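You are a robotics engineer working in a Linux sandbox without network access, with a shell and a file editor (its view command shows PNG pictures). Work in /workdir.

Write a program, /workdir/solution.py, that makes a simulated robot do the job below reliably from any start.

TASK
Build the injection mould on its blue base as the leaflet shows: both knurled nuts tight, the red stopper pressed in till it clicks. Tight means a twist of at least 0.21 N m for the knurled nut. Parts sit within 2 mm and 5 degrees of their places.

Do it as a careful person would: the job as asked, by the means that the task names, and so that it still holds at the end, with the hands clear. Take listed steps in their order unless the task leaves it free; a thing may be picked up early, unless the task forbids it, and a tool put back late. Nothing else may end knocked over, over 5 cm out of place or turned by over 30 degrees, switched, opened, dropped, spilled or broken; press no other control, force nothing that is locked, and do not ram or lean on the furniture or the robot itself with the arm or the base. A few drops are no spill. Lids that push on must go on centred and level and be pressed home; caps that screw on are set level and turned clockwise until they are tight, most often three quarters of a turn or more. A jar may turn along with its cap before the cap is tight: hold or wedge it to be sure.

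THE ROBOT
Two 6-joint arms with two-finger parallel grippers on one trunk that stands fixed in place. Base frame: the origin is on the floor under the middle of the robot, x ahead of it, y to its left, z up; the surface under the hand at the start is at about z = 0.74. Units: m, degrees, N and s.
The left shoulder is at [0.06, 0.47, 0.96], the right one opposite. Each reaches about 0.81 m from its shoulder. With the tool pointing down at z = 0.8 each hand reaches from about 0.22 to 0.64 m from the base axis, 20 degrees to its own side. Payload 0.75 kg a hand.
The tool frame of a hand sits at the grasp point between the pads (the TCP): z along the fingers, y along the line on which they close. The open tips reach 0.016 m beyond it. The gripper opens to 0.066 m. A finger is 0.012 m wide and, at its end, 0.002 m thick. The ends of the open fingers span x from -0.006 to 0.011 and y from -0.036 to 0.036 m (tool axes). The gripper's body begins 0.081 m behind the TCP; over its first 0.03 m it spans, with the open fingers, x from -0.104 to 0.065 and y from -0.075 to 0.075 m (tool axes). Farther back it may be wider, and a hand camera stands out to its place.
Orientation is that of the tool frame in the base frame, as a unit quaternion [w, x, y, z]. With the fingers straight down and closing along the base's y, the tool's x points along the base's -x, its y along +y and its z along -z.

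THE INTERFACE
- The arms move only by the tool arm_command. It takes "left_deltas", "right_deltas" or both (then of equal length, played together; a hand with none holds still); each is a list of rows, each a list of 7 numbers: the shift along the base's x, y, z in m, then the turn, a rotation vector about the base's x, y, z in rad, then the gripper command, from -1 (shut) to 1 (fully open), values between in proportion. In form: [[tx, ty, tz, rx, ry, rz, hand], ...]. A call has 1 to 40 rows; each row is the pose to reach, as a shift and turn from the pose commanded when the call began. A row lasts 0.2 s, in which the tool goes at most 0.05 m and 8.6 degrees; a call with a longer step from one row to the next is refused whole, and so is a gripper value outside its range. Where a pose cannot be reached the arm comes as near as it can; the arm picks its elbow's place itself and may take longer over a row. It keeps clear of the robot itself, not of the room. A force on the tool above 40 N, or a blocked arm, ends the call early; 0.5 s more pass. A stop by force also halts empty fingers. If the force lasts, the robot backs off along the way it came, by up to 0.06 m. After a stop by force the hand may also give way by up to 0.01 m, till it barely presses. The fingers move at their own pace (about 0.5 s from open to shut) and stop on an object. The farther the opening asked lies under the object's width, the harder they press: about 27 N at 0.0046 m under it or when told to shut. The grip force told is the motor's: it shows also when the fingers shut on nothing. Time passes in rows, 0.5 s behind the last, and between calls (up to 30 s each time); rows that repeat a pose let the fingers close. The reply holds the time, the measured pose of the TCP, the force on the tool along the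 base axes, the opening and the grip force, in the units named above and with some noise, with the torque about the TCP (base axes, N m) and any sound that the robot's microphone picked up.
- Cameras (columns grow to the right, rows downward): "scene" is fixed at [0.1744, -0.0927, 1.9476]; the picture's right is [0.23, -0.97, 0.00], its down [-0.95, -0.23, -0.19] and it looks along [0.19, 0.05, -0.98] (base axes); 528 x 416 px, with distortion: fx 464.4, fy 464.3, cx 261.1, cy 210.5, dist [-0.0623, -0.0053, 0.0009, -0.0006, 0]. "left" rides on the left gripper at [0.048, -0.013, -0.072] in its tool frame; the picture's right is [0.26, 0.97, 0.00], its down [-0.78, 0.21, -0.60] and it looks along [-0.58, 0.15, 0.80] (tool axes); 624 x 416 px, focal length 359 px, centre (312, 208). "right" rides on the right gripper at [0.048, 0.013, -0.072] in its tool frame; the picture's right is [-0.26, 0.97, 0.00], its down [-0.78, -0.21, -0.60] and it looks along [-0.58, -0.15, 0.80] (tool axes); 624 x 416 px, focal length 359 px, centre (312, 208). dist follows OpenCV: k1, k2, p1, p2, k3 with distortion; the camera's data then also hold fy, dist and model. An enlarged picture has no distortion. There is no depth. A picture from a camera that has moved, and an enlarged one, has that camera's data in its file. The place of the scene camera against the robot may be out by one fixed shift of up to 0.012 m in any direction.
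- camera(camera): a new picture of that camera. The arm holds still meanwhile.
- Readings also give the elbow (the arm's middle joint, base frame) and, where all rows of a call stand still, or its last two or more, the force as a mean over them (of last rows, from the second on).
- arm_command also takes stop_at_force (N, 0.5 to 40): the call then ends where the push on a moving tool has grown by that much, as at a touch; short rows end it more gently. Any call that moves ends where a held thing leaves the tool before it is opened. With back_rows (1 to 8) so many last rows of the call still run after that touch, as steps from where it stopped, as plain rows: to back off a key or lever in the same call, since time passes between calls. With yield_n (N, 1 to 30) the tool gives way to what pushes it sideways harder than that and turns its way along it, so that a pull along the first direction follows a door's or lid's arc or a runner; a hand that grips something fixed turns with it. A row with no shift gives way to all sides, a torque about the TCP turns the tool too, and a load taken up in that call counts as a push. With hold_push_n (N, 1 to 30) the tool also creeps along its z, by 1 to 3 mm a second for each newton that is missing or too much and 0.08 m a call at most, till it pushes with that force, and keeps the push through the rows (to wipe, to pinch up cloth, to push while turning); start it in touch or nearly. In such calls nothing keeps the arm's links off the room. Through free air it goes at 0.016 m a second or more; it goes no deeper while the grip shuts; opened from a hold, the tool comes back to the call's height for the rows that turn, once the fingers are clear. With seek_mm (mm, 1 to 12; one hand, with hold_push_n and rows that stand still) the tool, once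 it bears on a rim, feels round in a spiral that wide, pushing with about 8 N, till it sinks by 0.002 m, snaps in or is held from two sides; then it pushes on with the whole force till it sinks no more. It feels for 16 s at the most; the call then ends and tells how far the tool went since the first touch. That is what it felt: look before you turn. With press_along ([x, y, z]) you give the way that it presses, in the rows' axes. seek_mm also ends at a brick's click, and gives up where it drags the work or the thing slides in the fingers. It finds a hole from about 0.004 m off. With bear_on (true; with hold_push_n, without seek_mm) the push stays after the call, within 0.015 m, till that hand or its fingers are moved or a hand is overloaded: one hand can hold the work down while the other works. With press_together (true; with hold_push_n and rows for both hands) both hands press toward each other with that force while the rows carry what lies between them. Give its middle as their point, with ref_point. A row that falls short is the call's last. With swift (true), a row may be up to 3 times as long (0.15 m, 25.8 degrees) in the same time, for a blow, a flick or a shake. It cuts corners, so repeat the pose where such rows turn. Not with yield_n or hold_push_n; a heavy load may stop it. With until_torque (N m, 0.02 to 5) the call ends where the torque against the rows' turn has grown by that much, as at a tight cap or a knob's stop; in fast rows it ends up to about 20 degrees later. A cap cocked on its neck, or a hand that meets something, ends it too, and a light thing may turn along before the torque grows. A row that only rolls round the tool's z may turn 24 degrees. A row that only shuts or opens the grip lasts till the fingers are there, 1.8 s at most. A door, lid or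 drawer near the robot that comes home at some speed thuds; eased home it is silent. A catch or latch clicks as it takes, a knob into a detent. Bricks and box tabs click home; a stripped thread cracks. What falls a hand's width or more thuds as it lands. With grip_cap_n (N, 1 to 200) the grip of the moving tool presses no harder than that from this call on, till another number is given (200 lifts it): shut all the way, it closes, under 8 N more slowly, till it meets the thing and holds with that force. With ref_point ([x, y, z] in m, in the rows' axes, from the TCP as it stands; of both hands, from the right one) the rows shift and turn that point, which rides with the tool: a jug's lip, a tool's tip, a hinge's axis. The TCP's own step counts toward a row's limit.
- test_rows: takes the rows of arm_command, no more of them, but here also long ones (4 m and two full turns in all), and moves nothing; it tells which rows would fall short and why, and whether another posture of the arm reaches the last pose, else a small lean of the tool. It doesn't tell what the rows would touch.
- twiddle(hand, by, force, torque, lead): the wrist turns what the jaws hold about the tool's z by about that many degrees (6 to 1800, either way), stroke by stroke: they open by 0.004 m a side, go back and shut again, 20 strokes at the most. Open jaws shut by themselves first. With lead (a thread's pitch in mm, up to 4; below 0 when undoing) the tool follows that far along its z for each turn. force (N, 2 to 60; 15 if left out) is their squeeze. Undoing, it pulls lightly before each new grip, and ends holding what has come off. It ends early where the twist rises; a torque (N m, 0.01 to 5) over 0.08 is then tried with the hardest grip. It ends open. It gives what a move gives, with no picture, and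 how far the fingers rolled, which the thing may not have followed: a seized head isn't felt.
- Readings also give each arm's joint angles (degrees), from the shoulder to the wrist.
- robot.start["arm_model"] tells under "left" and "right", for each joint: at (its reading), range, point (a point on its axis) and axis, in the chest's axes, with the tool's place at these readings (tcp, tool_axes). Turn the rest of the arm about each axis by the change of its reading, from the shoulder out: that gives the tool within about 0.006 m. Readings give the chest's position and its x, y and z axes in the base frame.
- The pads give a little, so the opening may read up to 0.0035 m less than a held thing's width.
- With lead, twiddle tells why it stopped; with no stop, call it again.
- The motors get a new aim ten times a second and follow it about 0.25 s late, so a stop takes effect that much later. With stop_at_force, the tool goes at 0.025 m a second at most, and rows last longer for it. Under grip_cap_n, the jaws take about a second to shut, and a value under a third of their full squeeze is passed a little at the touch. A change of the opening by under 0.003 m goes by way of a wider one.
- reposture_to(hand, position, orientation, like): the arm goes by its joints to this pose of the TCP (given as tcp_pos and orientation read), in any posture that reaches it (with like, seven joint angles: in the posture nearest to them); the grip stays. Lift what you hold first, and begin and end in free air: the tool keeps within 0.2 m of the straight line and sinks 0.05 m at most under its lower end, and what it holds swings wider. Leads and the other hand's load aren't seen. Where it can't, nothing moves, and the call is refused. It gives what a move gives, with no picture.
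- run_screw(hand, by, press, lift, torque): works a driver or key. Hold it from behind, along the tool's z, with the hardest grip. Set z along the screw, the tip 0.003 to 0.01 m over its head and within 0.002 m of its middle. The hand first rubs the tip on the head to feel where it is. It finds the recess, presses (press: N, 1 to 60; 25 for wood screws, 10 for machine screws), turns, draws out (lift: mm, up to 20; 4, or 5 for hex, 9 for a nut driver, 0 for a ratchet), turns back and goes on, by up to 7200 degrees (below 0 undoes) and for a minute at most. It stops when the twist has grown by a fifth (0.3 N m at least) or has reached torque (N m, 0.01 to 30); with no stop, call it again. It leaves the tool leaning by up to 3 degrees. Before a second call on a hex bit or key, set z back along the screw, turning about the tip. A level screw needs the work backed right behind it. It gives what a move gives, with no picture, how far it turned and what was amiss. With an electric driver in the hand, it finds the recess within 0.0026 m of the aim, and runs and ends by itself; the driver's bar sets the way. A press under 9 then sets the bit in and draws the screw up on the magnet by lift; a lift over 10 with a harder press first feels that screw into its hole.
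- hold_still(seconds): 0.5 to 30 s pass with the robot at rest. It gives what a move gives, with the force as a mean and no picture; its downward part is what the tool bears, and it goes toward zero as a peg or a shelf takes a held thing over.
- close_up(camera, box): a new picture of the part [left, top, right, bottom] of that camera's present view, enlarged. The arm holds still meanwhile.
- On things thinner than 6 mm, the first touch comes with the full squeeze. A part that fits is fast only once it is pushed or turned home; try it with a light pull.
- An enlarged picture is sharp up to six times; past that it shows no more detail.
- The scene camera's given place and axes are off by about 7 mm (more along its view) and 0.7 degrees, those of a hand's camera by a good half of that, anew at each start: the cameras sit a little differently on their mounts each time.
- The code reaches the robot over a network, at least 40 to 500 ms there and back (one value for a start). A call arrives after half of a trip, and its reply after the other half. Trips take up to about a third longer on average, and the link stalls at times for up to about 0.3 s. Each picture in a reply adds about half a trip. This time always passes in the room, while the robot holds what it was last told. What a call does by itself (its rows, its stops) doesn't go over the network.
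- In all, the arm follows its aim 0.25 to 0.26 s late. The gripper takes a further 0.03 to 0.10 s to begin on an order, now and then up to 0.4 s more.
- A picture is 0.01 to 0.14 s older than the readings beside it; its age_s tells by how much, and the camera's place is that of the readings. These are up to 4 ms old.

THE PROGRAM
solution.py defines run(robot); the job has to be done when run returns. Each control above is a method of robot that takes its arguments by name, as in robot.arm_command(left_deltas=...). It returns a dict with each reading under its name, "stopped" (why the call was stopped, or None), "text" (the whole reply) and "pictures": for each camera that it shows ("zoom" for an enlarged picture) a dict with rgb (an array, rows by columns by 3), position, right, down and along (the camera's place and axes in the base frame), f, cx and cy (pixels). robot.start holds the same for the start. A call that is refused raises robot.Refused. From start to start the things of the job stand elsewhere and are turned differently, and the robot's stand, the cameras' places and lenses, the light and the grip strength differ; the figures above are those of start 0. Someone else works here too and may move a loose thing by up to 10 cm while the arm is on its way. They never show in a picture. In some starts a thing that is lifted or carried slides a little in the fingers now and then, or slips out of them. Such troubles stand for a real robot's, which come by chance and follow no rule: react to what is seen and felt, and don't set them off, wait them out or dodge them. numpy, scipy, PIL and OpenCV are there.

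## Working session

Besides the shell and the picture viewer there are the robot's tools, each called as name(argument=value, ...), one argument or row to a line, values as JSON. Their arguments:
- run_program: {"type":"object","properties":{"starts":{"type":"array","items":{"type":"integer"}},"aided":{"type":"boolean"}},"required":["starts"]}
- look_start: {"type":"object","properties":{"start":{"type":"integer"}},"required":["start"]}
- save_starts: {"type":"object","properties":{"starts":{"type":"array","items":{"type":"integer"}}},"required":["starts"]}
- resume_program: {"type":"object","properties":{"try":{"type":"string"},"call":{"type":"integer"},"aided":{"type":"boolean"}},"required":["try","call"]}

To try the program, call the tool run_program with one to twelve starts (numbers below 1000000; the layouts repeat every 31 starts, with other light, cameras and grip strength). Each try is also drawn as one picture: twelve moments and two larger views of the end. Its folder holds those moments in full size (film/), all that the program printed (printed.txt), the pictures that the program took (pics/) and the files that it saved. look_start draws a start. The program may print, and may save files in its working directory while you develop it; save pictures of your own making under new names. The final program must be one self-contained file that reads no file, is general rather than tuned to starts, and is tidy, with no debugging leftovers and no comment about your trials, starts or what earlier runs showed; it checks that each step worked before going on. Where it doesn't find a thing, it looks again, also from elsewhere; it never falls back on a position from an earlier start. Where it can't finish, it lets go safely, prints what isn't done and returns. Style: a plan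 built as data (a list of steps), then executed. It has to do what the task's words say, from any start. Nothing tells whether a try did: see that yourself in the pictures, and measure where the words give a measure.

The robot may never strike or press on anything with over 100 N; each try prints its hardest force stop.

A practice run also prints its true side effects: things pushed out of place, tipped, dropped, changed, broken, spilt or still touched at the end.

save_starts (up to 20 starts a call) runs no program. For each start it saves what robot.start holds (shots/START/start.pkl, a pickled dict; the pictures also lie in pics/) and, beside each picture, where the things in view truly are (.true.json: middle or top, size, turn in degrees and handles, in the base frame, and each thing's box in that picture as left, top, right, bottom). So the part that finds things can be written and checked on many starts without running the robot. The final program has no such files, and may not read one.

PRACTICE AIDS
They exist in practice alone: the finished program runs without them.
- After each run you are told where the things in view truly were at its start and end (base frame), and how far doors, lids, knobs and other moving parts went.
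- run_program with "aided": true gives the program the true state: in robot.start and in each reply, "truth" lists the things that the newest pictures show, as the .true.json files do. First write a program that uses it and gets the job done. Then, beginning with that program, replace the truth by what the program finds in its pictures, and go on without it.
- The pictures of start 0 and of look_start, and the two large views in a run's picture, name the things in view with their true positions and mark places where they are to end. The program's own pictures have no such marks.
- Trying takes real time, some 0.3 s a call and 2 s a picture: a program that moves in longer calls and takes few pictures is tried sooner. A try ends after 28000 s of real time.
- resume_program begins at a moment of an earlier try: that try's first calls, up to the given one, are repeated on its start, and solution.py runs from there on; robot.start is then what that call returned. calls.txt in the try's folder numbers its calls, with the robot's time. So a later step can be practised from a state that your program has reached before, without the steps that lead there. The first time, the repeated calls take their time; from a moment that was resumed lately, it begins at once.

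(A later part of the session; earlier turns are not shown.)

```bash
cd /workdir && cat src/j_scene.py src/k_steps.py src/l_look.py
```

```text
# ---------------------------------------------------------------- what is known of the bench

class Part:
    """A loose part. One that was seen only just now is recognised again more readily."""

    def __init__(self, kind, frame, fresh=False):
        self.kind, self.frame, self.fresh = kind, frame, fresh


class Scene:
    """The fixed things, the mould as far as it is built, the loose parts, and those that are missing."""

    def __init__(self, bench, leaflet):
        self.bench, self.floors = bench, [(bench.trays.blocks(), np.eye(4))]
        self.fixtures = [(bench.trays.pegs(), np.eye(4)), (LEAFLET, leaflet)]
        self.base, self.placed = None, False  # the pose of the mould's base, and whether it stands within easy reach
        self.fitted = []                      # the seats that are filled
        self.loose = [Part(PIN, PIN.resting(np.eye(3), place)) for place in bench.pins]
        self.missing = [Part(kind, None) for kind in KINDS + TWINS if kind is not PIN]
        self.decoys = [carry(leaflet, y * Y) for y in np.linspace(-0.21, 0.21, 19)]  # places where a part only seems to be

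    def mould(self):
        shape = Shape().join(BASE.shape, np.eye(4))
        for seat in self.fitted:
            shape.join(seat.kind.shape, seat.frame)
        return shape

    def standing(self):
        """The base's pose, set flat on the table."""
        return BASE.resting(level(self.base)[:3, :3], np.r_[self.base[:2, 3], TABLE])

    def target(self, seat):
        return level(self.base @ seat.frame)

    def parts(self, but=None):
        """The kind and the pose of each part whose place is known."""
        built = [(BASE, np.eye(4))] + [(seat.kind, seat.frame) for seat in self.fitted]
        return ([(kind, self.base @ frame) for kind, frame in built if not self.lacks(BASE)]
                + [(part.kind, part.frame) for part in self.loose if part is not but])

    def things(self, but=None):
        return self.fixtures + [(kind.shape, frame) for kind, frame in self.parts(but)]

    def relief(self, but=None, also=()):
        """What is in the way; a mould that has gone missing may stand anywhere near its old place."""
        astray = [(Shape().rod(340, -63, 63), self.base)] * (self.lacks(BASE) and self.base is not None)
        return Relief(self.floors + self.things(but) + astray + [(TRUNK, np.eye(4)), *also])

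    def seat(self, part, seat):
        self.loose.remove(part)
        self.fitted.append(seat)

    def unseat(self, seat):
        """Counts a fitted part as loose again, and gives it."""
        self.fitted.remove(seat)
        self.loose.append(Part(seat.kind, self.target(seat), True))
        return self.loose[-1]

    def seats_of(self, kind):
        return [seat for seat in self.fitted if seat.kind is kind]

    def lacks(self, kind):
        return any(part.kind is kind for part in self.missing)

    def lose(self, part):
        self.loose = [other for other in self.loose if other is not part]
        self.missing.append(part)
        self.decoys += [part.frame[:3, 3]] * part.fresh

    def search(self, views, parts, least=LIKELY):
        """Takes up those of the missing parts that the views show, also on other parts; gives the doubtful ones."""
        paints, doubtful = {part.kind.paint for part in parts}, []
        floors = [(kind.shape.blocks(), frame) for kind, frame in self.parts() if not kind.round and kind.paint not in paints]
        others = [(kind.shape if kind.round or kind.paint in paints else kind.shape.pegs(), frame) for kind, frame in self.parts()]
        known = self.fixtures + [(shape, frame) for shape, frame in others if shape.solids()]
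        search = Search(views, self.bench.frame, self.floors + floors, known, self.decoys)
        for kind, frame, merit in search.find([part.kind for part in parts], least):
            note("found", kind.name, frame[:3, 3] / MM, "tilt %d" % (angle_between(frame[:3, 2], Z) / DEG), merit, **(dict(view=views[-1].frame, items=[(kind.name, frame)]) if len(parts) < 3 else {}))
            part = next(part for part in parts if part.kind is kind and part in self.missing)
            self.missing.remove(part)
            if kind is BASE:
                self.base, self.placed = BASE.like(frame, frame if self.base is None else self.base), False
            else:
                part.frame, part.fresh = frame, len(parts) < 4
                self.loose.append(part)
                doubtful += [part] * bool(merit < SURE)
        return doubtful

    def match_mould(self, view, spread, screens=()):
        """The best fit of the mould within about spread of its last place, also if it has turned."""
        guesses = [nudge(self.standing(), np.r_[0 * X, turn * DEG * Z]) for turn in range(-30, 31, 5)]
        found = max((locate(self.mould(), guess, view, stiffness(50, 50, 1.5, 0.3, 0.3, 5), spread, screens) for guess in guesses),
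                    key=lambda f: f.score * (f.support > 40))
        note("matched mould", found.score, found.support, gap(found.frame, self.base) / np.repeat([MM, DEG], 3))
        return found if found.score > 0.45 and found.support > 40 else None

    def search_mould(self, view, part):
        """Takes up the missing base, with what is built on it, if the view shows it."""
        if found := self.match_mould(view, 0.1):
            self.missing.remove(part)
            self.base, self.placed = found.frame, norm(gap(found.frame, self.base)[:2]) < 0.012

    def lane(self, site):
        """The floor that the base sweeps on its way to a site, with a margin, as a tall thing."""
        corners = np.array([(x, y, z) for x, y in pair(0.104, 0.064) for z in (-0.06, -0.04)])
        return Shape().hull(np.vstack([carry(frame, corners) for frame in (self.base, site)]) / MM), np.eye(4)

    def in_lane(self, site):
        planes = self.lane(site)[0].hulls[0][1]
        planes = planes[np.abs(planes[:, 2]) < 0.5]
        return [part for part in self.loose if (carry(part.frame, part.kind.points) @ planes[:, :3].T + planes[:, 3]).max(1).min() < 0]

    def site_cost(self, arms, site):
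        """How awkward it is to build at a site: the plates that go deep and both nuts need an upright hand."""
        total = 0
        for x, z, favoured, weight in ((0, 0.1, 0, 3), (-0.058, 0.145, 1, 1), (0.058, 0.145, 1, 1)):
            tool = pose(DOWN, np.r_[carry(site, x * X)[:2], TABLE + z])
            total += weight * min(0.015 / max(arm.linkage.slack(tool) - 0.004, 1e-4) + 0.7 * (k != favoured) for k, arm in enumerate(arms))
        return total

    def best_site(self, arms):
        """Where between the trays the mould is best built; None if it does well where it stands."""
        base, corners, sites = self.standing(), np.array([(x, y, 0) for x, y in pair(0.09, 0.05)]), []
        for x, y, yaw in itertools.product(np.arange(-0.145, 0.02, 0.012), np.arange(-0.03, 0.031, 0.01), (-102, -96, -90, -84, -78)):
            local = pose(rot(Z * yaw * DEG), (x, y, base[2, 3] - TABLE))
            if off_trays(carry(local, corners)).min() > 0.009 and inland(carry(local, corners)).min() > 0.012:
                sites.append(BASE.like(self.bench.frame @ local, base))
        options = [(self.site_cost(arms, site) + 0.3 + 0.15 * len(self.in_lane(site)) + norm(gap(site, base)), site)
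                   for site in sorted(sites, key=lambda site: self.site_cost(arms, site))[:60]]
        return min([(self.site_cost(arms, base), None)] + options, key=lambda option: option[0])[1]


class Seat(namedtuple("Seat", "kind x z gates")):
    """Where a part belongs (mm along the mould, and of its underside over the table), and the heights at
    which it has to slip over or into something on its way down."""

    @property
    def frame(self):
        return self.kind.resting(np.eye(3), np.array([self.x * MM, 0, self.z * MM + BASE.points[:, 2].min()]))

    def stations(self, base):
        """The seat, and places just over it from which a part that is well guided slides home by itself."""
        return [Station(shift(Z * short * MM) @ base @ self.frame @ self.kind.flips, (self.gates[0] + 8 - self.z - short) * MM, 0.4 * short,
                        (3 if self.kind is NUT else 62) * DEG)
                for short in (0, 3, 6, 9) if short <= max(0, self.gates[-1] - self.z - 15)]


# ---------------------------------------------------------------- looking

# Poses from which an arm surveys the bench: ahead of and inward from its shoulder, height, inward yaw, lean.
SURVEY = ((0.27, 0.02, 1.03, 0, -20), (0.27, 0.20, 1.03, 0, -20), (0.30, 0.34, 1.03, 0, -20), (0.24, 0.40, 1.03, 10, -12),
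          (0.36, 0.42, 1.0, 20, 5), (0.38, 0.27, 0.98, -70, 0), (0.45, 0.22, 1.0, 0, -3), (0.46, 0.0, 1.0, 0, -7),
          (0.42, -0.03, 0.98, 80, -10))
MOULD_PRIOR = stiffness(4, 4, 1.5, 0.3, 0.3, 1)


class Watcher:
    """Moves the arms about, and keeps what is known of the bench up to date by their cameras."""

    def __init__(self, robot):
        self.robot, self.arms, self.scene = robot, [], None
        self.asides = itertools.cycle((0, 0.04, -0.04, 0.02, -0.02))  # each survey looks from other places

    def survey(self):
        """Each arm's shots of the whole bench."""
        shots, aside = [[], []], next(self.asides)
        for arm, own in zip(self.arms, shots):
            side, foot = arm.linkage.side, arm.linkage.shoulder * [1, 1, 0]
            arm.opening = OPEN
            for x, y, z, yaw, lean in SURVEY:
                tool = pose(hand_turn(side * (yaw * DEG - 8 * aside), lean * DEG), foot + [x, side * (y - aside), z])
                arm.follow(arm.timed(arm.line(arm.tool, tool)))
                own.append(arm.shoot())
            arm.follow(arm.timed(arm.line(arm.tool, arm.rest)))
        return shots

    def views_of(self, shots):
        return [anchored(arm.sight.view(shot), self.scene.bench) for arm, own in zip(self.arms, shots) for shot in own]

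    def take_stock(self):
        """Calibrates arms and cameras on the trays, and finds the parts."""
        self.arms, self.scene = both_arms(self.robot), None
        for arm in self.arms[::-1]:
            arm.reposture(arm.angles(arm.rest))
        shots = self.survey()
        bench = calibrate([arm.sight for arm in self.arms], shots)
        if bench is None:
            raise Trouble("the trays were not made out")
        self.scene = Scene(bench, find_leaflet([arm.sight.view(shot) for arm, own in zip(self.arms, shots) for shot in own], bench.frame))
        views = self.views_of(shots)
        self.scene.search(views, list(self.scene.missing))
        if self.scene.missing:
            self.scene.search(views + self.views_of(self.survey()), list(self.scene.missing))

    def need(self, kind):
        """Looks over the whole bench again unless the base, or a loose part of that kind, is known."""
        def known():
            return not self.scene.lacks(kind) or any(part.kind is kind for part in self.scene.loose)

        if not known():
            self.park()
            views = self.views_of(self.survey())
            for part in list(self.scene.missing):
                self.pursue(views, part, FAINT)
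        if not known():
            raise Trouble(f"the {kind.name} was not found")

    def pursue(self, views, part, least):
        """Searches the views for a missing part, and looks closely at one doubtful find after another."""
        for _ in range(4):
            if not self.scene.search(views, [part], least) or self.recognise(self.look_down(part.frame[:3, 3], 0, 0.16), part):
                break
            part.frame = None

    def look_down(self, place, turn, distance):
        """Looks at a place with the nearer arm, from about that far (degrees) round it."""
        arm = min(self.arms, key=lambda arm: norm(place - arm.linkage.shoulder) + 0.1 * norm(place - arm.tool[:3, 3]))
        eye, outward = arm.sight.mount[:3, 3], heading(place - arm.linkage.shoulder)
        turns, leans, spans = np.mgrid[-105:106:15, -15:31:5, 1:1.7:0.3].reshape(3, -1)
        tools = np.array([pose(hand_turn(outward + a * DEG, b * DEG), place) @ shift(span * distance * unit(eye - 0.03 * Z) - eye)
                          for a, b, span in zip(turns, leans, spans)])
        costs = tool_costs(arm, tools, OPEN, 0, self.scene.relief()) + np.abs(turns - turn) / 50 + 2 * spans
        self.park(arm)
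        if costs.min() < NEVER:
            self.travel(arm, tools[costs.argmin()], OPEN)
        return arm

    def look_for(self, part):
        """Looks from three sides about the place where a part went missing."""
        place, views, part.frame = np.r_[part.frame[:2, 3], TABLE + 0.01], [], None
        for turn, least in ((0, None), (75, SURE), (-75, FAINT)):
            if part in self.scene.missing:
                views.append(anchored(self.look_down(place, turn, 0.32).look(), self.scene.bench))
                if part.kind is BASE and self.scene.fitted:
                    self.scene.search_mould(views[-1], part)
                elif least:
                    self.pursue(views, part, least)

    def roomy(self, tool):
        """Whether the fingers can open wide at that pose."""
        return self.scene.relief().clearance(tool, finger_points(OPEN), 30) > 0.003

    def travel(self, arm, goal, opening=None):
        """Takes the tool to a pose over all that is in the way; the fingers open on the way if there is room for it."""
        arm.moor()
        if opening is not None and self.roomy(arm.tool):
            arm.opening = min(opening, OPEN)
        arm.follow(way_to(arm, goal, self.scene.bench.frame, self.scene.relief()))
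        if opening is not None:
            arm.set_jaws(opening)

    def park(self, but=None):
        for arm in self.arms:
            if arm is not but and norm(gap(arm.tool, arm.rest)[:3]) > 0.03:
                self.travel(arm, arm.sight.tool(np.r_[arm.angles(arm.rest)[:5], np.clip(arm.q[5], -0.8, 0.8)]))

    def foreseen(self, arm, q):
        """A view with the geometry that the camera has at those readings."""
        return arm.sight.view(Shot(self.robot.start["pictures"][arm.hand], q, arm.width))

    def close_view(self, arm, points, border=0.015):
        """A picture enlarged around the points."""
        whole = self.foreseen(arm, arm.q)
        pixels = whole.pixels(points)
        size = np.ptp(pixels, axis=0) + 2 * border * whole.focal / norm(points.mean(0) - whole.eye)
        share = max(*(size / whole.size), 0.25)
        if share > 0.75:
            return arm.look()
        corner = np.clip((pixels.min(0) + pixels.max(0) - share * whole.size) / 2, 0, (1 - share) * whole.size)
        return arm.look(np.r_[corner, corner + share * whole.size])

    def clear_of_things(self, arm, tool, relief=None):
        """The pose, raised as far as it takes to keep the hand and what it holds well off everything."""
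        points = np.vstack([arm.cargo, finger_points(round(arm.width, 3)), body_points(arm.linkage.side)])
        return shift(Z * max(0.014 - (relief or self.scene.relief()).clearance(tool, points, 6), 0)) @ tool

    def vantage(self, arm, over, point):
        """A pose near over, no nearer the table's edge, from which the camera sees best past the held part where a point of the mould is."""
        scene, options = self.scene, []
        mould, relief = scene.mould(), scene.relief()
        lever = np.c_[np.eye(3), skew(scene.base[:3, 3] - point)] * np.array([[1], [1], [0.3]])
        asides = np.vstack([0 * X] + [radius * spokes(12) for radius in (0.025, 0.05, 0.075, 0.1)])
        room = inland(carry(inv(scene.bench.frame), point + asides))
        for turn, aside in itertools.product((0, -35, 35) if arm.held.plate else (0,), asides[room >= min(room[0], 0.08) - 0.005]):
            tool = self.clear_of_things(arm, nudge(over, np.r_[aside, turn * DEG * Z]), relief)
            if not options or tool_costs(arm, tool, 0, 0) < NEVER:
                screens = [(arm.held.shape, shift(way) @ tool @ arm.grip) for way in 0.003 * spokes(3)]
                trace = Trace(self.foreseen(arm, arm.angles(tool)), mould, scene.base, screens)
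                slopes = trace.slopes(scene.base)
                spread = np.trace(lever @ np.linalg.solve(slopes.T * trace.weight @ slopes / 6 + MOULD_PRIOR, lever.T))
                detour = norm(gap(tool, over) * [1, 1, 1, 0.12, 0.12, 0.12])
                options.append((spread + (0.006 * detour) ** 2 + (0.3 * MM) ** 2 * bool(options), tool))
        note("  vantage", options[0][0] ** 0.5 / MM, min(o[0] for o in options) ** 0.5 / MM, gap(min(options, key=lambda option: option[0])[1], over)[[0, 1, 2, 5]] / MM)
        return min(options, key=lambda option: option[0])[1]

    def recognise(self, arm, part):
        """Looks at a loose part from nearby and sets its pose right, or counts it as missing; tells whether it is there."""
        if self.roomy(arm.tool):
            arm.set_jaws(OPEN)
        kind, scene, view = part.kind, self.scene, arm.look()
        screens, lying_pin = nearby(scene.things(part), part.frame[:3, 3], 0.15), kind is PIN and part.frame[2, 2] < 0.9
        tilt = 0.7 if np.abs(part.frame[2, :3]).max() > 0.9995 else 4
        prior = stiffness(5, 5, 1, tilt, tilt, 5)
        found = spot(kind, part.frame, view, prior, 0.008, screens)
        if kind in HOLLOWS and overturned(kind, found.frame, view, screens):
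            found = fit(kind.shape, found.frame @ FLIP, [view], prior, None, screens)
        if kind is PIN:  # it mirrors its surroundings, so that only a faint outline tells
            merit, least = found.score, 0.3 if lying_pin else 0.2
        else:
            merit = merit_of(kind, found, [view], Relief(scene.floors + screens))
            least = 0.2 if kind is SPRING else 0.3 if part.fresh or kind in (NUT, SPRUE) else 0.45
        note("  confirm", kind.name, merit, gap(found.frame, part.frame) / np.repeat([MM, DEG], 3), view=view.frame, items=[(kind.name, found.frame)])
        if merit < least:
            scene.lose(part)
        else:
            part.frame = kind.like(head_first(found.frame, [view], screens)[1] if lying_pin else found.frame, part.frame)
        return merit >= least

    def confirm(self, arm, part):
        if not self.recognise(arm, part):
            raise Trouble(f"the {part.kind.name} is not where it was")

    def check_grip(self, arm):
        """Looks how the part lies in the fingers; tells whether it could be made out."""
        kind, prior = arm.held, stiffness(2, 0.5, 1.5, 1.5, 6, 1.5, axes=arm.tool)
        view = self.close_view(arm, carry(arm.carried, kind.points))
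        screens = [(self.scene.mould().pegs(), self.scene.base)]
        fits = [spot(kind, arm.carried, view, prior, 0.005, screens)]
        if fits[0].score < 0.62 or norm(gap(fits[0].frame, arm.carried) * [1, 1, 1, 0.04, 0.04, 0.04]) > 2 * MM:
            for sunk, turned in itertools.product((0, 5, 10), (0, -10, 10, -25, 25)):
                guess = shift(-sunk * MM * Z) @ arm.tool @ about(0.7 * TIP, Y * turned * DEG) @ arm.grip
                found = spot(kind, guess, view, prior, 0.005, screens, 1)
                fits.append(found._replace(score=found.score - 0.03))
        found = max(fits, key=lambda f: f.score)
        note("  grip", kind.name, found.score, gap(inv(arm.tool) @ found.frame, arm.grip) / np.repeat([MM, DEG], 3), view=view.frame, items=[(kind.name, found.frame)])
        if found.score > 0.35:
            arm.grip = inv(arm.tool) @ found.frame
        return found.score > 0.35

    def sight_mould(self, arm, screens=(), slightly=False):
        """Sets the mould's pose right by a new picture, if that shows enough of it; gives the picture."""
        scene, view = self.scene, arm.look()
        screens = [(arm.held.shape, arm.carried)] if arm.held else screens
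        if slightly:
            found = fit(scene.mould(), scene.base, [view], stiffness(0.5, 0.5, 0.3, 0.1, 0.1, 0.2), None, screens, (6, 4, 3))
        else:
            found = locate(scene.mould(), scene.standing(), view, MOULD_PRIOR, 0.008, screens)
            if found.score < 0.5 and (moved := scene.match_mould(view, 0.02, screens)) and moved.score > found.score + 0.1:
                found = moved
        note("  mould", found.score, found.support, gap(found.frame, scene.base if slightly else scene.standing()) / np.repeat([MM, DEG], 3), view=view.frame, items=[("mould base", found.frame)] + [(s.kind.name, found.frame @ s.frame) for s in scene.fitted])
        if found.score > 0.35:
            scene.base = found.frame
        elif not slightly and Trace(view, scene.mould(), scene.base, screens).weight.sum() > 70:
            scene.lose(Part(BASE, scene.base))
            raise Trouble("the mould is not where it was")
        return view
```

```bash
cd /workdir && cat src/m_hand.py src/z_main.py
```

```text
# ---------------------------------------------------------------- handling

def between_pads(kind, frame):
    """A part's pose in the tool's frame once the closing fingers have centred it and set it square."""
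    if kind.round and abs(frame[1, 2]) < 0.7:
        turn = swing(frame[:3, 2], frame[:3, 2] * [1, 0, 1])
    else:
        across = frame[:3, np.abs(frame[1, :3]).argmax()]
        turn = swing(across, Y * across[1])
    return pose(rot(turn) @ frame[:3, :3], frame[:3, 3] * [1, 0, 1])


def top_of(kind, frame):
    return carry(frame, kind.points)[:, 2].max()


class Handler(Watcher):
    """Takes, puts down and drags things."""

    def approach(self, arm, part, tool, opening):
        """Looks at a part from over a pose, and goes down to that pose as the part truly lies."""
        kind, before = part.kind, part.frame
        up, depth = unit(Z - tool[:3, 1] * tool[2, 1]), top_of(kind, before) - carry(tool, TIP)[2]
        hover = shift(up * (depth + 0.022)) @ tool
        self.park(arm)
        self.travel(arm, hover, OPEN if self.roomy(hover) else opening)
        self.confirm(arm, part)
        change = gap(part.frame, before)
        if norm(change[:3]) > 0.006 or norm(change[3:]) > 6 * DEG:
            raise Trouble(f"the {kind.name} has moved")
        if norm(gap(part.frame, self.scene.base)[:2]) < 0.07 and part.frame[2, 3] > TABLE + 0.02:
            self.sight_mould(arm, [(kind.shape, part.frame)])
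        tool = part.frame @ inv(before) @ tool
        arm.set_jaws(opening)
        arm.settle(shift(up * (depth + 0.006)) @ tool, 2 * MM)
        for _ in range(2):
            arm.glide(tool, 0.25)
            if gap(arm.tool, tool)[2] < 1.8 * MM:
                return
            tool = shift(-MM * Z) @ tool
        if gap(arm.tool, tool)[2] > 2 * MM + max(3 * MM, 0.35 * depth):
            raise arm.balk(f"the fingers did not get down at the {kind.name}")

    def pick(self, part, move):
        arm, kind = move.arm, part.kind
        self.approach(arm, part, shift(-1.5 * MM * Z * (kind is PIN)) @ move.pick, move.girth + PLAY)
        grip = between_pads(kind, inv(arm.tool) @ part.frame)
        arm.set_jaws(0)
        note("  gripped", kind.name, arm.width / MM, "of", move.girth / MM, arm.reply[arm.hand + "_grasp_force"])
        if not -4.5 * MM < arm.width - move.girth < 2 * MM:
            self.scene.lose(part)
            arm.set_jaws(move.girth + PLAY)
            raise arm.balk(f"the fingers missed the {kind.name}")
        self.scene.loose.remove(part)
        arm.held, arm.grip, arm.girth = kind, grip, move.girth

    def open_hand(self, arm, frame):
        """Lets go of the held part, which should come to rest at that pose."""
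        self.scene.loose.append(Part(arm.held, frame))
        arm.held = None
        arm.set_jaws(arm.girth + PLAY)
        return self.scene.loose[-1]

    def withdraw(self, arm, part):
        arm.set_jaws(arm.girth + PLAY)
        arm.rise(top_of(part.kind, part.frame) - carry(arm.tool, TIP)[2] + 0.024)
        return part

    def release(self, arm, frame):
        return self.withdraw(arm, self.open_hand(arm, frame))

    def put_down(self, arm, frame):
        self.travel(arm, shift(0.03 * Z) @ frame @ inv(arm.grip))
        self.check_grip(arm)
        if tool_costs(arm, shift(3 * MM * Z) @ frame[None] @ inv(arm.grip), arm.girth, 0, self.scene.relief(), 70 * DEG)[0] >= NEVER:
            frame = arm.held.resting(arm.carried[:3, :3], np.r_[frame[:2, 3], carry(frame, arm.held.points)[:, 2].min()])
        arm.bring(shift(0.006 * Z) @ frame)
        arm.bring(shift(-0.0015 * Z) @ frame, 0.12)
        self.confirm(arm, self.release(arm, frame))

    def shift_part(self, part, zone):
        """Puts a part somewhere outside a zone; tells whether there was a way to."""
        scene = self.scene
        stations = [Station(part.frame[None], 0.03, 0)] + free_stations(part.kind, part.frame, scene.bench.frame, scene.relief(part, [zone]))
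        move = route(self.arms, part.kind, stations, range(1, len(stations)), scene.relief(part))
        if move:
            self.pick(part, move)
            self.put_down(move.arm, move.frame)
        return move is not None

    def drag_plate(self, part):
        """Draws a plate by one of its holes to where it can be grasped; tells whether there was a way to."""
        drag = drag_for(self.arms, part.kind, part.frame, self.scene.bench.frame, self.scene.relief(part))
        if drag:
            arm, start, end, frame = drag
            self.approach(arm, part, start, 0)
            part.frame = frame
            arm.glide(end, 0.2)
            arm.glide(shift(gap(end, arm.tool)[:3] * [0.8, 0.8, 0]) @ end, 0.2)
            arm.follow([arm.q])
            note("  dragged", gap(end, start)[:3] / MM, gap(arm.tool, end)[:3] / MM)
            arm.glide(shift(0.01 * Z - 0.025 * arm.tool[:3, 2]) @ arm.tool)
            part.fresh = False
            self.scene.lose(part)
            self.look_for(part)
        return drag is not None

    def free_part(self, part):
        """Makes a part easier to grasp; tells whether there was a way to."""
        around = Shape().rod(part.kind.size.max() / MM + 100, 0, 30), shift(part.frame[:3, 3])
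        others = sorted(self.scene.loose, key=lambda other: norm(gap(other.frame, part.frame)[:3]))[1:]
        near = [other for other in others if nearby([(other.kind.shape, other.frame)], part.frame[:3, 3], part.kind.size.max() / 2 + 0.04)]
        return self.drag_plate(part) or any(self.shift_part(other, around) for other in near)

    def draw_base(self):
        """Clears a lane and draws the base by its pillars to where both arms reach it with upright hands."""
        scene = self.scene
        self.need(BASE)
        site = scene.best_site(self.arms)
        note("site", None if site is None else site[:3, 3] / MM, "from", scene.base[:3, 3] / MM)
        if site is not None and any(self.shift_part(part, scene.lane(site)) for part in scene.in_lane(site)):
            return
        holds = {arm: None if site is None else pillar_hold(arm, scene.standing(), site, scene.relief()) for arm in self.arms}
        if all(hold is not None for hold in holds.values()):
            self.park()
            self.tow({arm: self.grasp_pillar(arm, hold) for arm, hold in holds.items()}, site)
            for arm in self.arms:
                arm.set_jaws(PILLAR + 6 * MM + PLAY)
                arm.glide(shift(0.03 * Z - 0.03 * arm.tool[:3, 2]) @ arm.tool)
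            self.sight_mould(arm)
            if norm(gap(scene.base, site)[:2]) > 0.012:
                raise Trouble("the base did not get to its site")
        scene.placed = True

    def grasp_pillar(self, arm, hold):
        """Takes hold of a pillar at about that pose against the base; gives the pose that came of it."""
        scene = self.scene
        self.travel(arm, shift(0.03 * Z) @ scene.base @ hold @ shift(-0.03 * Z), PILLAR + 6 * MM + PLAY)
        self.sight_mould(arm)
        arm.glide(scene.base @ hold)
        arm.set_jaws(0)
        if abs(arm.width - PILLAR) > 4 * MM:
            raise arm.balk("the fingers missed the pillar")
        return inv(scene.standing()) @ arm.tool

    def tow(self, holds, site):
        start, self.scene.base = self.scene.standing(), site
        way = gap(site, start)
        count = int(norm(way[:3]) / 0.012 + norm(way[3:]) / (4 * DEG)) + 4
        shares = (1 - np.cos(np.pi * np.arange(1, count + 1) / count)) / 2
        drive({arm: arm.lead([arm.angles(nudge(start, share * way) @ hold) for share in shares]) for arm, hold in holds.items()})
        for _ in range(3):
            lags = {arm: np.clip(gap(site @ hold, arm.tool)[:3], -0.012, 0.012) * [1, 1, 0] for arm, hold in holds.items()}
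            note("  lags", *[lag / MM for lag in lags.values()], *[arm.reply[arm.hand + "_ft_force"] for arm in holds])
            if max(map(norm, lags.values())) < 0.004:
                break
            drive({arm: [arm.linkage.angles(shift(share * lag) @ arm.linkage.tool(arm.aim)) for share in (0.3, 0.6, 0.9, 0.9)]
                   for arm, lag in lags.items()})
        drive({arm: arm.lead([arm.q] * 2) for arm in holds})

    def recover(self):
        """After a trouble: frees and lifts the hands, puts down what they hold, and looks for what has gone missing."""
        scene = self.scene
        for arm in self.arms:
            if arm.has_lost():
                back = arm.origin - arm.tool[:3, 3]
                scene.lose(Part(arm.held, shift(unit(back) * min(0.1, 0.7 * norm(back))) @ arm.carried))
                arm.held = None
            if not arm.held and arm.opening < arm.width - 2 * MM:
                arm.set_jaws(arm.width + PLAY)
            if arm.adrift or scene.relief().clearance(arm.tool, finger_points(round(arm.width, 3)), 12) < 0.01:
                arm.rise(0.025)
        for arm in self.arms:
            if arm.held:
                stations = free_stations(arm.held, arm.carried, scene.bench.frame, scene.relief())
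                frame = cheapest_pose(arm, stations, scene.relief())
                if frame is None:
                    frame = min((station.frames[0] for station in stations), key=lambda frame: norm(gap(frame, arm.rest)[:3]))
                    frame = arm.held.resting(arm.carried[:3, :3], np.r_[frame[:2, 3], carry(frame, arm.held.points)[:, 2].min()])
                self.put_down(arm, frame)
        for part in list(scene.missing):
            if part.frame is not None:
                self.look_for(part)


# ---------------------------------------------------------------- the plan

Step = namedtuple("Step", "words act is_done")
TRIES = 20  # how often a step is taken up at most, counting each move that only brings a part nearer


def fitting(words, skill, *seat):
    seat = Seat(*seat)
    return Step(words, functools.partial(skill, seat=seat), lambda scene: seat in scene.fitted)


PLAN = [
    Step("find the trays and the parts", Fitter.take_stock, bool),
    Step("draw the base within easy reach", Fitter.draw_base, lambda scene: scene.placed and not scene.lacks(BASE)),
    fitting("put the first spacer block on its pillar", Fitter.put_in, SPACER, -58, 18, (126, 107, 27)),
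    fitting("put the second spacer block on its pillar", Fitter.put_in, SPACER, 58, 18, (126, 107, 27)),
    fitting("put the ejector plate on the guide pins", Fitter.put_in, EJECTOR, 0, 18, (60,)),
    fitting("stand the first ejector pin on its head", Fitter.stand_in_recess, PIN, -17, 24, (28,)),
    fitting("stand the second ejector pin on its head", Fitter.stand_in_recess, PIN, 17, 24, (28,)),
    fitting("put the retainer plate over the pins", Fitter.put_in, RETAINER, 0, 28, (87, 60)),
    fitting("put the first return spring on its guide pin", Fitter.put_in, SPRING, -34, 37.8, (61,)),
    fitting("put the second return spring on its guide pin", Fitter.put_in, SPRING, 34, 37.8, (61,)),
    fitting("put the core plate on the pillars", Fitter.put_in, CORE, 0, 60.8, (126, 107, 87)),
    fitting("put the first core insert into its pocket", Fitter.put_in, INSERT, -17, 68.8, (87, 77)),
    fitting("put the second core insert into its pocket", Fitter.put_in, INSERT, 17, 68.8, (87, 77)),
    fitting("lay the cavity plate on the core plate", Fitter.lay_centred, CAVITY, 0, 76.8, (126, 87)),
    fitting("put the first guide bush on its pillar", Fitter.put_in, BUSH, -58, 76.8, (126, 107, 97)),
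    fitting("put the second guide bush on its pillar", Fitter.put_in, BUSH, 58, 76.8, (126, 107, 97)),
    fitting("put the top plate on the bushes", Fitter.put_in, TOP, 0, 96.8, (126, 108)),
    fitting("screw the first knurled nut tight", Fitter.screw_on, NUT, -58, 108.8, (126,)),
    fitting("screw the second knurled nut tight", Fitter.screw_on, NUT, 58, 108.8, (126,)),
    fitting("put the sprue bush into the top plate", Fitter.put_in, SPRUE, 0, 90.8, (109, 97)),
    fitting("put the locating ring round the sprue bush", Fitter.put_in, RING, 0, 108.8, (123,)),
    fitting("press the stopper in till it clicks", Fitter.press_in, STOPPER, 0, 115.8, (123,)),
]


def open_steps(fitter):
    return [step for step in PLAN if fitter.scene is None or not step.is_done(fitter.scene)]


def attempt(act, fitter):
    """Tells whether an act went through without trouble."""
    try:
        act(fitter)
    except (Trouble, fitter.robot.Refused, np.linalg.LinAlgError) as trouble:
        print("Trouble:", trouble)
        note("TROUBLE", repr(trouble))
        return False
    return True


def run(robot):
    fitter, tries = Fitter(robot), Counter()
    while (steps := open_steps(fitter)) and tries[steps[0]] < TRIES:
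        tries[steps[0]] += 1
        note("STEP", steps[0].words, tries[steps[0]], state=_dump(fitter))
        if not attempt(steps[0].act, fitter) and fitter.scene:
            any(attempt(Fitter.recover, fitter) for _ in range(3))
    note("END", state=_dump(fitter))
    for _ in range(3):
        if fitter.scene is None or attempt(Fitter.recover, fitter) and attempt(Fitter.park, fitter):
            break
    print("\n".join("Not done: " + step.words for step in steps) or "The mould is built.")
```

```bash
cd /workdir && cat src/n_build.py
```

```text
# ---------------------------------------------------------------- building

# How a part is set off its aim, time after time, where it does not go in: a shift in x and y, and a turn that moves its ends (mm).
HOPS = [radius * towards(2.4 * count) + twist * Z for count, (radius, twist) in enumerate(
    [(0, 0), (0, 0), (0, 0.5), (0.8, -0.5), (0.8, 0), (0.8, 0.8), (0, 0), (0.5, -0.8), (1.5, 0), (1.5, 0.4), (1.5, -0.4), (1.5, 0), (1.5, 0)])]
STROKE = 160 * DEG  # the wrist turns a nut from this far back to this far ahead
TWIST = 0.37        # N m at the motor that a nut is tightened with; its friction takes about 0.055 N m of that
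LEAST_TWIST = 0.31  # and what will do, and still leaves over 0.21 N m, where the fingers slip before


class Fitting:
    """A held part on its way down to its seat. Heights are those of its underside over the table, in mm."""

    def __init__(self, scene, arm, seat, frame):
        self.scene, self.arm, self.seat, self.frame = scene, arm, seat, frame
        self.short = round(gap(frame, scene.standing() @ seat.frame)[2] / MM)  # how far over its seat it is let go
        self.bias = 0.0

    def at(self, height, hop=0 * X):
        kind = self.seat.kind
        step = np.array([*hop[:2], height + self.bias - self.seat.z, 0, 0, 0 if kind.round else hop[2] / (0.4 * kind.size.max())])
        return nudge(kind.like(self.scene.target(self.seat), self.frame), step * MM)

    @property
    def off(self):
        return gap(self.arm.carried, self.at(0))[:3] / MM

    @property
    def height(self):
        return self.off[2]

    def gauge(self, height):
        """Touches down beside the seat on a face of known height, if there is room, so as to read heights without bias."""
        arm, asides = self.arm, np.outer((9, -9), self.scene.standing()[:3, 1])
        tools = [[self.at(height, share * aside) for aside in asides] for share in (0.5, 1)] @ inv(arm.grip)
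        costs = tool_costs(arm, tools, arm.girth, 0, self.scene.relief()).sum(0)
        if costs.min() < NEVER:
            aside = asides[costs.argmin()]
            arm.bring(self.at(height + 4, aside), 0.4)
            arm.bring(self.at(height - 4, aside), 0.08)
            note("   gauge", self.off)
            self.bias = np.clip(self.bias + self.height - height, -3, 3) if self.height < height + 3.5 else 0
            arm.bring(self.at(self.height + 5, 0.6 * aside), 0.2)


class Fitter(Handler):
    """Fits the parts into the mould."""

    def __init__(self, robot):
        super().__init__(robot)
        self.misses = []  # how far off its aim the cavity plate came to lie, time after time (mm)

    def next_move(self, part, seat):
        """The part's next move toward a seat, by way of other places if need be, and whether it is the last."""
        relief = self.scene.relief(part)
        stations = [Station(part.frame[None], 0.03, 0)] + seat.stations(self.scene.standing())
        goals = range(1, len(stations))
        move = (route(self.arms, part.kind, stations, goals, relief)
                or route(self.arms, part.kind, stations + free_stations(part.kind, part.frame, self.scene.bench.frame, relief), goals, relief))
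        return move, move is not None and move.target in goals

    def fetch(self, seat):
        """Gets a part one move nearer to a seat; gives its fitting once the hand holds it right over the seat."""
        scene, kind = self.scene, seat.kind
        self.need(kind)
        parts = sorted((part for part in scene.loose if part.kind is kind), key=lambda part: norm(gap(part.frame, scene.target(seat))[:3]))
        for part in parts:
            move, last = self.next_move(part, seat)
            if move:
                self.pick(part, move)
                if last:
                    return self.line_up(Fitting(scene, move.arm, seat, move.frame))
                move.arm.spurned.append(move.frame @ inv(move.arm.grip))  # should this move not help, the next one will differ
                return self.put_down(move.arm, move.frame)
        if not any(self.free_part(part) for part in parts):
            scene.lose(parts[0])
            raise Trouble(f"the {kind.name} cannot be grasped where it lies")

    def line_up(self, job):
        """Takes the held part over its seat, and looks at the grip and the mould on the way."""
        scene, arm, seat, planned = self.scene, job.arm, job.seat, job.arm.grip
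        if norm(job.off[:2]) < 4 and job.height < seat.gates[0] - 3:
            self.check_grip(arm)
            return Fitting(scene, arm, seat, seat.kind.like(job.frame, arm.carried))
        self.travel(arm, self.vantage(arm, job.at(seat.gates[0] + 22) @ inv(arm.grip), scene.target(seat)[:3, 3]))
        self.check_grip(arm)
        self.sight_mould(arm)
        if norm(gap(arm.grip, planned) * [1, 1, 1, 0.04, 0.04, 0.04]) > 3 * MM:
            frame = cheapest_pose(arm, seat.stations(scene.standing()), scene.relief())
            if frame is None:
                raise Trouble(f"the {seat.kind.name} lies badly in the fingers")
            job = Fitting(scene, arm, seat, frame)
        if norm(job.off[:2]) > 8 or norm(gap(arm.carried, job.frame)[3:]) > 10 * DEG:
            self.travel(arm, job.at(seat.gates[0] + 10) @ inv(arm.grip))
        return job

    def check_level(self, job):
        """A light part that bears on something beside the fingers turns in them; it is then drawn out again, to be grasped anew."""
        if self.check_grip(job.arm) and angle_between(job.arm.carried[:3, 2], job.at(0)[:3, 2]) > 6.5 * DEG:
            job.arm.bring(job.at(job.seat.gates[0] + 8), 0.15)
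            raise job.arm.balk(f"the {job.seat.kind.name} has turned in the fingers")

    def look_again(self, job):
        self.check_level(job)
        self.sight_mould(job.arm, slightly=True)

    def sink(self, job, aim, enough, speed, doubt=0):
        """Lowers the part toward a height. Until it gets low enough, or at length within doubt of that, lifts it a little and tries again."""
        arm = job.arm
        for count, hop in enumerate(HOPS):
            arm.bring(job.at(aim, hop), speed)
            note("   sunk", aim, job.off, "OK" if job.height < enough else "BLOCKED")
            if job.height < enough + min(0.4 * count, doubt):
                return
            arm.bring(job.at(job.height + 6, HOPS[(count + 1) % len(HOPS)]), 0.2)
            if count % 3 == 0:
                self.look_again(job)
        if job.seat.kind is BUSH and job.height < job.seat.gates[-1] + 3:
            self.scene.unseat(*self.scene.seats_of(CAVITY))
        raise arm.balk(f"the {arm.held.name} does not go in")

    def lower(self, job):
        """Takes the part down through each gate in turn, and on to its seat."""
        rest = job.seat.z + job.short
        floor, aim = rest if job.short else rest - 3, None
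        for gate in job.seat.gates:
            if job.height > gate + 8:
                job.arm.bring(job.at(gate + 5), 0.4)
            if job.height > gate - 3.5:
                aim = max(gate - 7, floor)
                self.sink(job, aim, max(gate - 3.5, rest + 2), 0.08, 1.2)
                if job.seat.kind in (EJECTOR, RETAINER):
                    self.check_level(job)
        if aim != floor or job.height > rest + 2.5:
            self.sink(job, floor, rest + (3.5 if job.short else 2.5), 0.25, 2)

    def verify(self, arm, seat, part, play=3 * MM):
        """Looks whether a part that has been let go sits in its seat, and counts it to the mould if so."""
        scene, kind, start = self.scene, seat.kind, arm.tool
        proud = (6 if kind is PIN else 3.8) * MM
        back = unit((start @ arm.sight.mount)[:3, 2] * [-1, -1, 0])
        asides = [0.03 * back + 0.02 * Z if kind.plate else None] + [0.02 * back + 0.02 * np.cross(Z, back) + 0.025 * Z] * (kind is not CAVITY)
        for aside in asides:
            if aside is not None:
                self.travel(arm, self.clear_of_things(arm, shift(aside) @ start))
            view = self.sight_mould(arm, [(kind.shape, part.frame)])
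            home = kind.like(scene.base @ seat.frame, part.frame)
            screens, prior = [(scene.mould(), scene.base)], stiffness(1, 1, 1.5, 2, 2, 2)
            fits = [locate(kind.shape, shift(Z * lift * MM) @ home, view, prior, 0.003, screens, 1) for lift in (0, 4, 9)]
            found = max(fits, key=lambda f: f.score + 0.04 * (f is fits[0]))
            off = gap(inv(scene.base) @ found.frame, inv(scene.base) @ home)
            note("  seated", kind.name, found.score, off / np.repeat([MM, DEG], 3), view=view.frame, items=[(kind.name, found.frame)])
            astray = norm(off[:2]) + abs(off[5]) * 0.4 * kind.size[0] * kind.plate
            if found.score > 0.43 and astray < play and off[2] < proud and norm(off[3:5]) < (3 if kind.plate else 6) * DEG:
                return scene.seat(part, seat)
        if found.score > 0.45:
            part.frame, part.fresh = found.frame, True
        else:
            scene.lose(part)
        raise Trouble(f"the {kind.name} does not sit right")

    def let_go(self, job):
        part = self.release(job.arm, job.at(job.seat.z))
        self.verify(job.arm, job.seat, part, (5 if part.kind.size[0] > 0.04 else 3) * MM)

    def recover(self):
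        """Also looks whether the pins still stand, as long as no plate holds them."""
        super().recover()
        for seat in [] if self.scene.seats_of(RETAINER) else self.scene.seats_of(PIN):
            arm = self.look_down(self.scene.target(seat)[:3, 3], 0, 0.19)
            self.verify(arm, seat, self.scene.unseat(seat))

    def put_in(self, seat):
        if job := self.fetch(seat):
            self.lower(job)
            self.let_go(job)

    def stand_in_recess(self, seat):
        """The recess is so shallow that the hand first feels for the height of its rim."""
        if job := self.fetch(seat):
            arm, rim = job.arm, seat.gates[0]
            for count, hop in enumerate(HOPS):
                if count % 3 == 0:
                    job.gauge(rim)
                arm.settle(job.at(rim + 3.5, hop) @ inv(arm.grip), 0.6 * MM)
                if norm((job.off - hop)[:2]) > 2:
                    break
                arm.bring(job.at(rim - 6, hop), 0.08)
                note("   sunk", job.off)
                if job.height < rim - 2.5:
                    return self.let_go(job)
                arm.bring(job.at(job.height + 5, hop), 0.2)
                if count % 3 == 2:
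                    self.look_again(job)
            raise arm.balk("the pin does not go into its recess")

    def lay_centred(self, seat):
        """Nothing guides this plate well, so the hand centres it just over its seat, allowing for earlier misses, and lets it go there."""
        if job := self.fetch(seat):
            self.lower(job)
            arm, hover, trim = job.arm, job.height + 3, -sum(self.misses, 0 * X) / (len(self.misses) + 1.5)
            arm.bring(job.at(hover), 0.2)
            self.look_again(job)
            arm.settle(job.at(hover, trim) @ inv(arm.grip), 0.4 * MM, 0.058)
            note("   hover", job.off, trim)
            plate = self.release(arm, job.at(seat.z, trim))
            try:
                self.verify(arm, seat, plate, (1.05 + 0.08 * len(self.misses)) * MM)
            except Trouble:
                self.misses.append(np.clip(gap(plate.frame, job.at(seat.z, trim))[:3] / MM, -3, 3) * [1, 1, 0])
                raise

    def screw_on(self, seat):
        """Sets a nut over its stud, where it rests on the thread, and turns it down until it is tight."""
        if job := self.fetch(seat):
            arm, stud = job.arm, seat.gates[0]
            if job.height > stud - 3:
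                arm.bring(job.at(stud + 5), 0.4)
                self.sink(job, stud - 7, stud - 3.5, 0.08)
                arm.bring(job.at(stud - 10), 0.12)
            nut = self.open_hand(arm, job.at(seat.z))
            tight = self.screw_down(arm, nut.frame[:3, 3])
            self.withdraw(arm, nut)
            if not tight:
                raise Trouble("the nut does not get tight")
            self.verify(arm, seat, nut)

    def screw_down(self, arm, middle):
        """Turns the nut there by long quick strokes while it runs freely, and by small steps once it resists."""
        twists, free = [], True
        for _ in range(20):
            arm.set_jaws(arm.girth + PLAY)
            arm.moor()
            arm.roll(-STROKE if free else -60 * DEG)
            arm.settle(pose(hand_turn(heading(-arm.tool[:3, 0])), middle) @ shift(-TIP * [0.4 if free else 1, 0, 0.75]), MM)
            arm.set_jaws(0)
            if free:
                free = not arm.roll(STROKE, until_torque=0.12)
            else:
                twists.append(arm.tighten(TWIST))
                free = twists[-1] < TWIST / 2
                if twists[-1] > TWIST or sum(twist > LEAST_TWIST for twist in twists) > 1:
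                    return True
        return False

    def press_in(self, seat):
        """Puts the stopper's stem into its hole and bears on it ever harder until it is heard to click."""
        if job := self.fetch(seat):
            arm, rim, forces = job.arm, seat.gates[0], [6, 9, 12, 16, 20, 26]
            arm.bring(job.at(rim + 5), 0.4)
            arm.heard = ""
            self.sink(job, rim - 6, rim - 2.5, 0.08)
            while not ("snap" in arm.heard or "click" in arm.heard):
                if not forces:
                    raise arm.balk("the stopper does not click")
                arm.bear_down(forces.pop(0))
                note("   pressed", job.off)
            arm.follow([arm.q])
            self.scene.seat(self.release(arm, job.at(seat.z)), seat)
```

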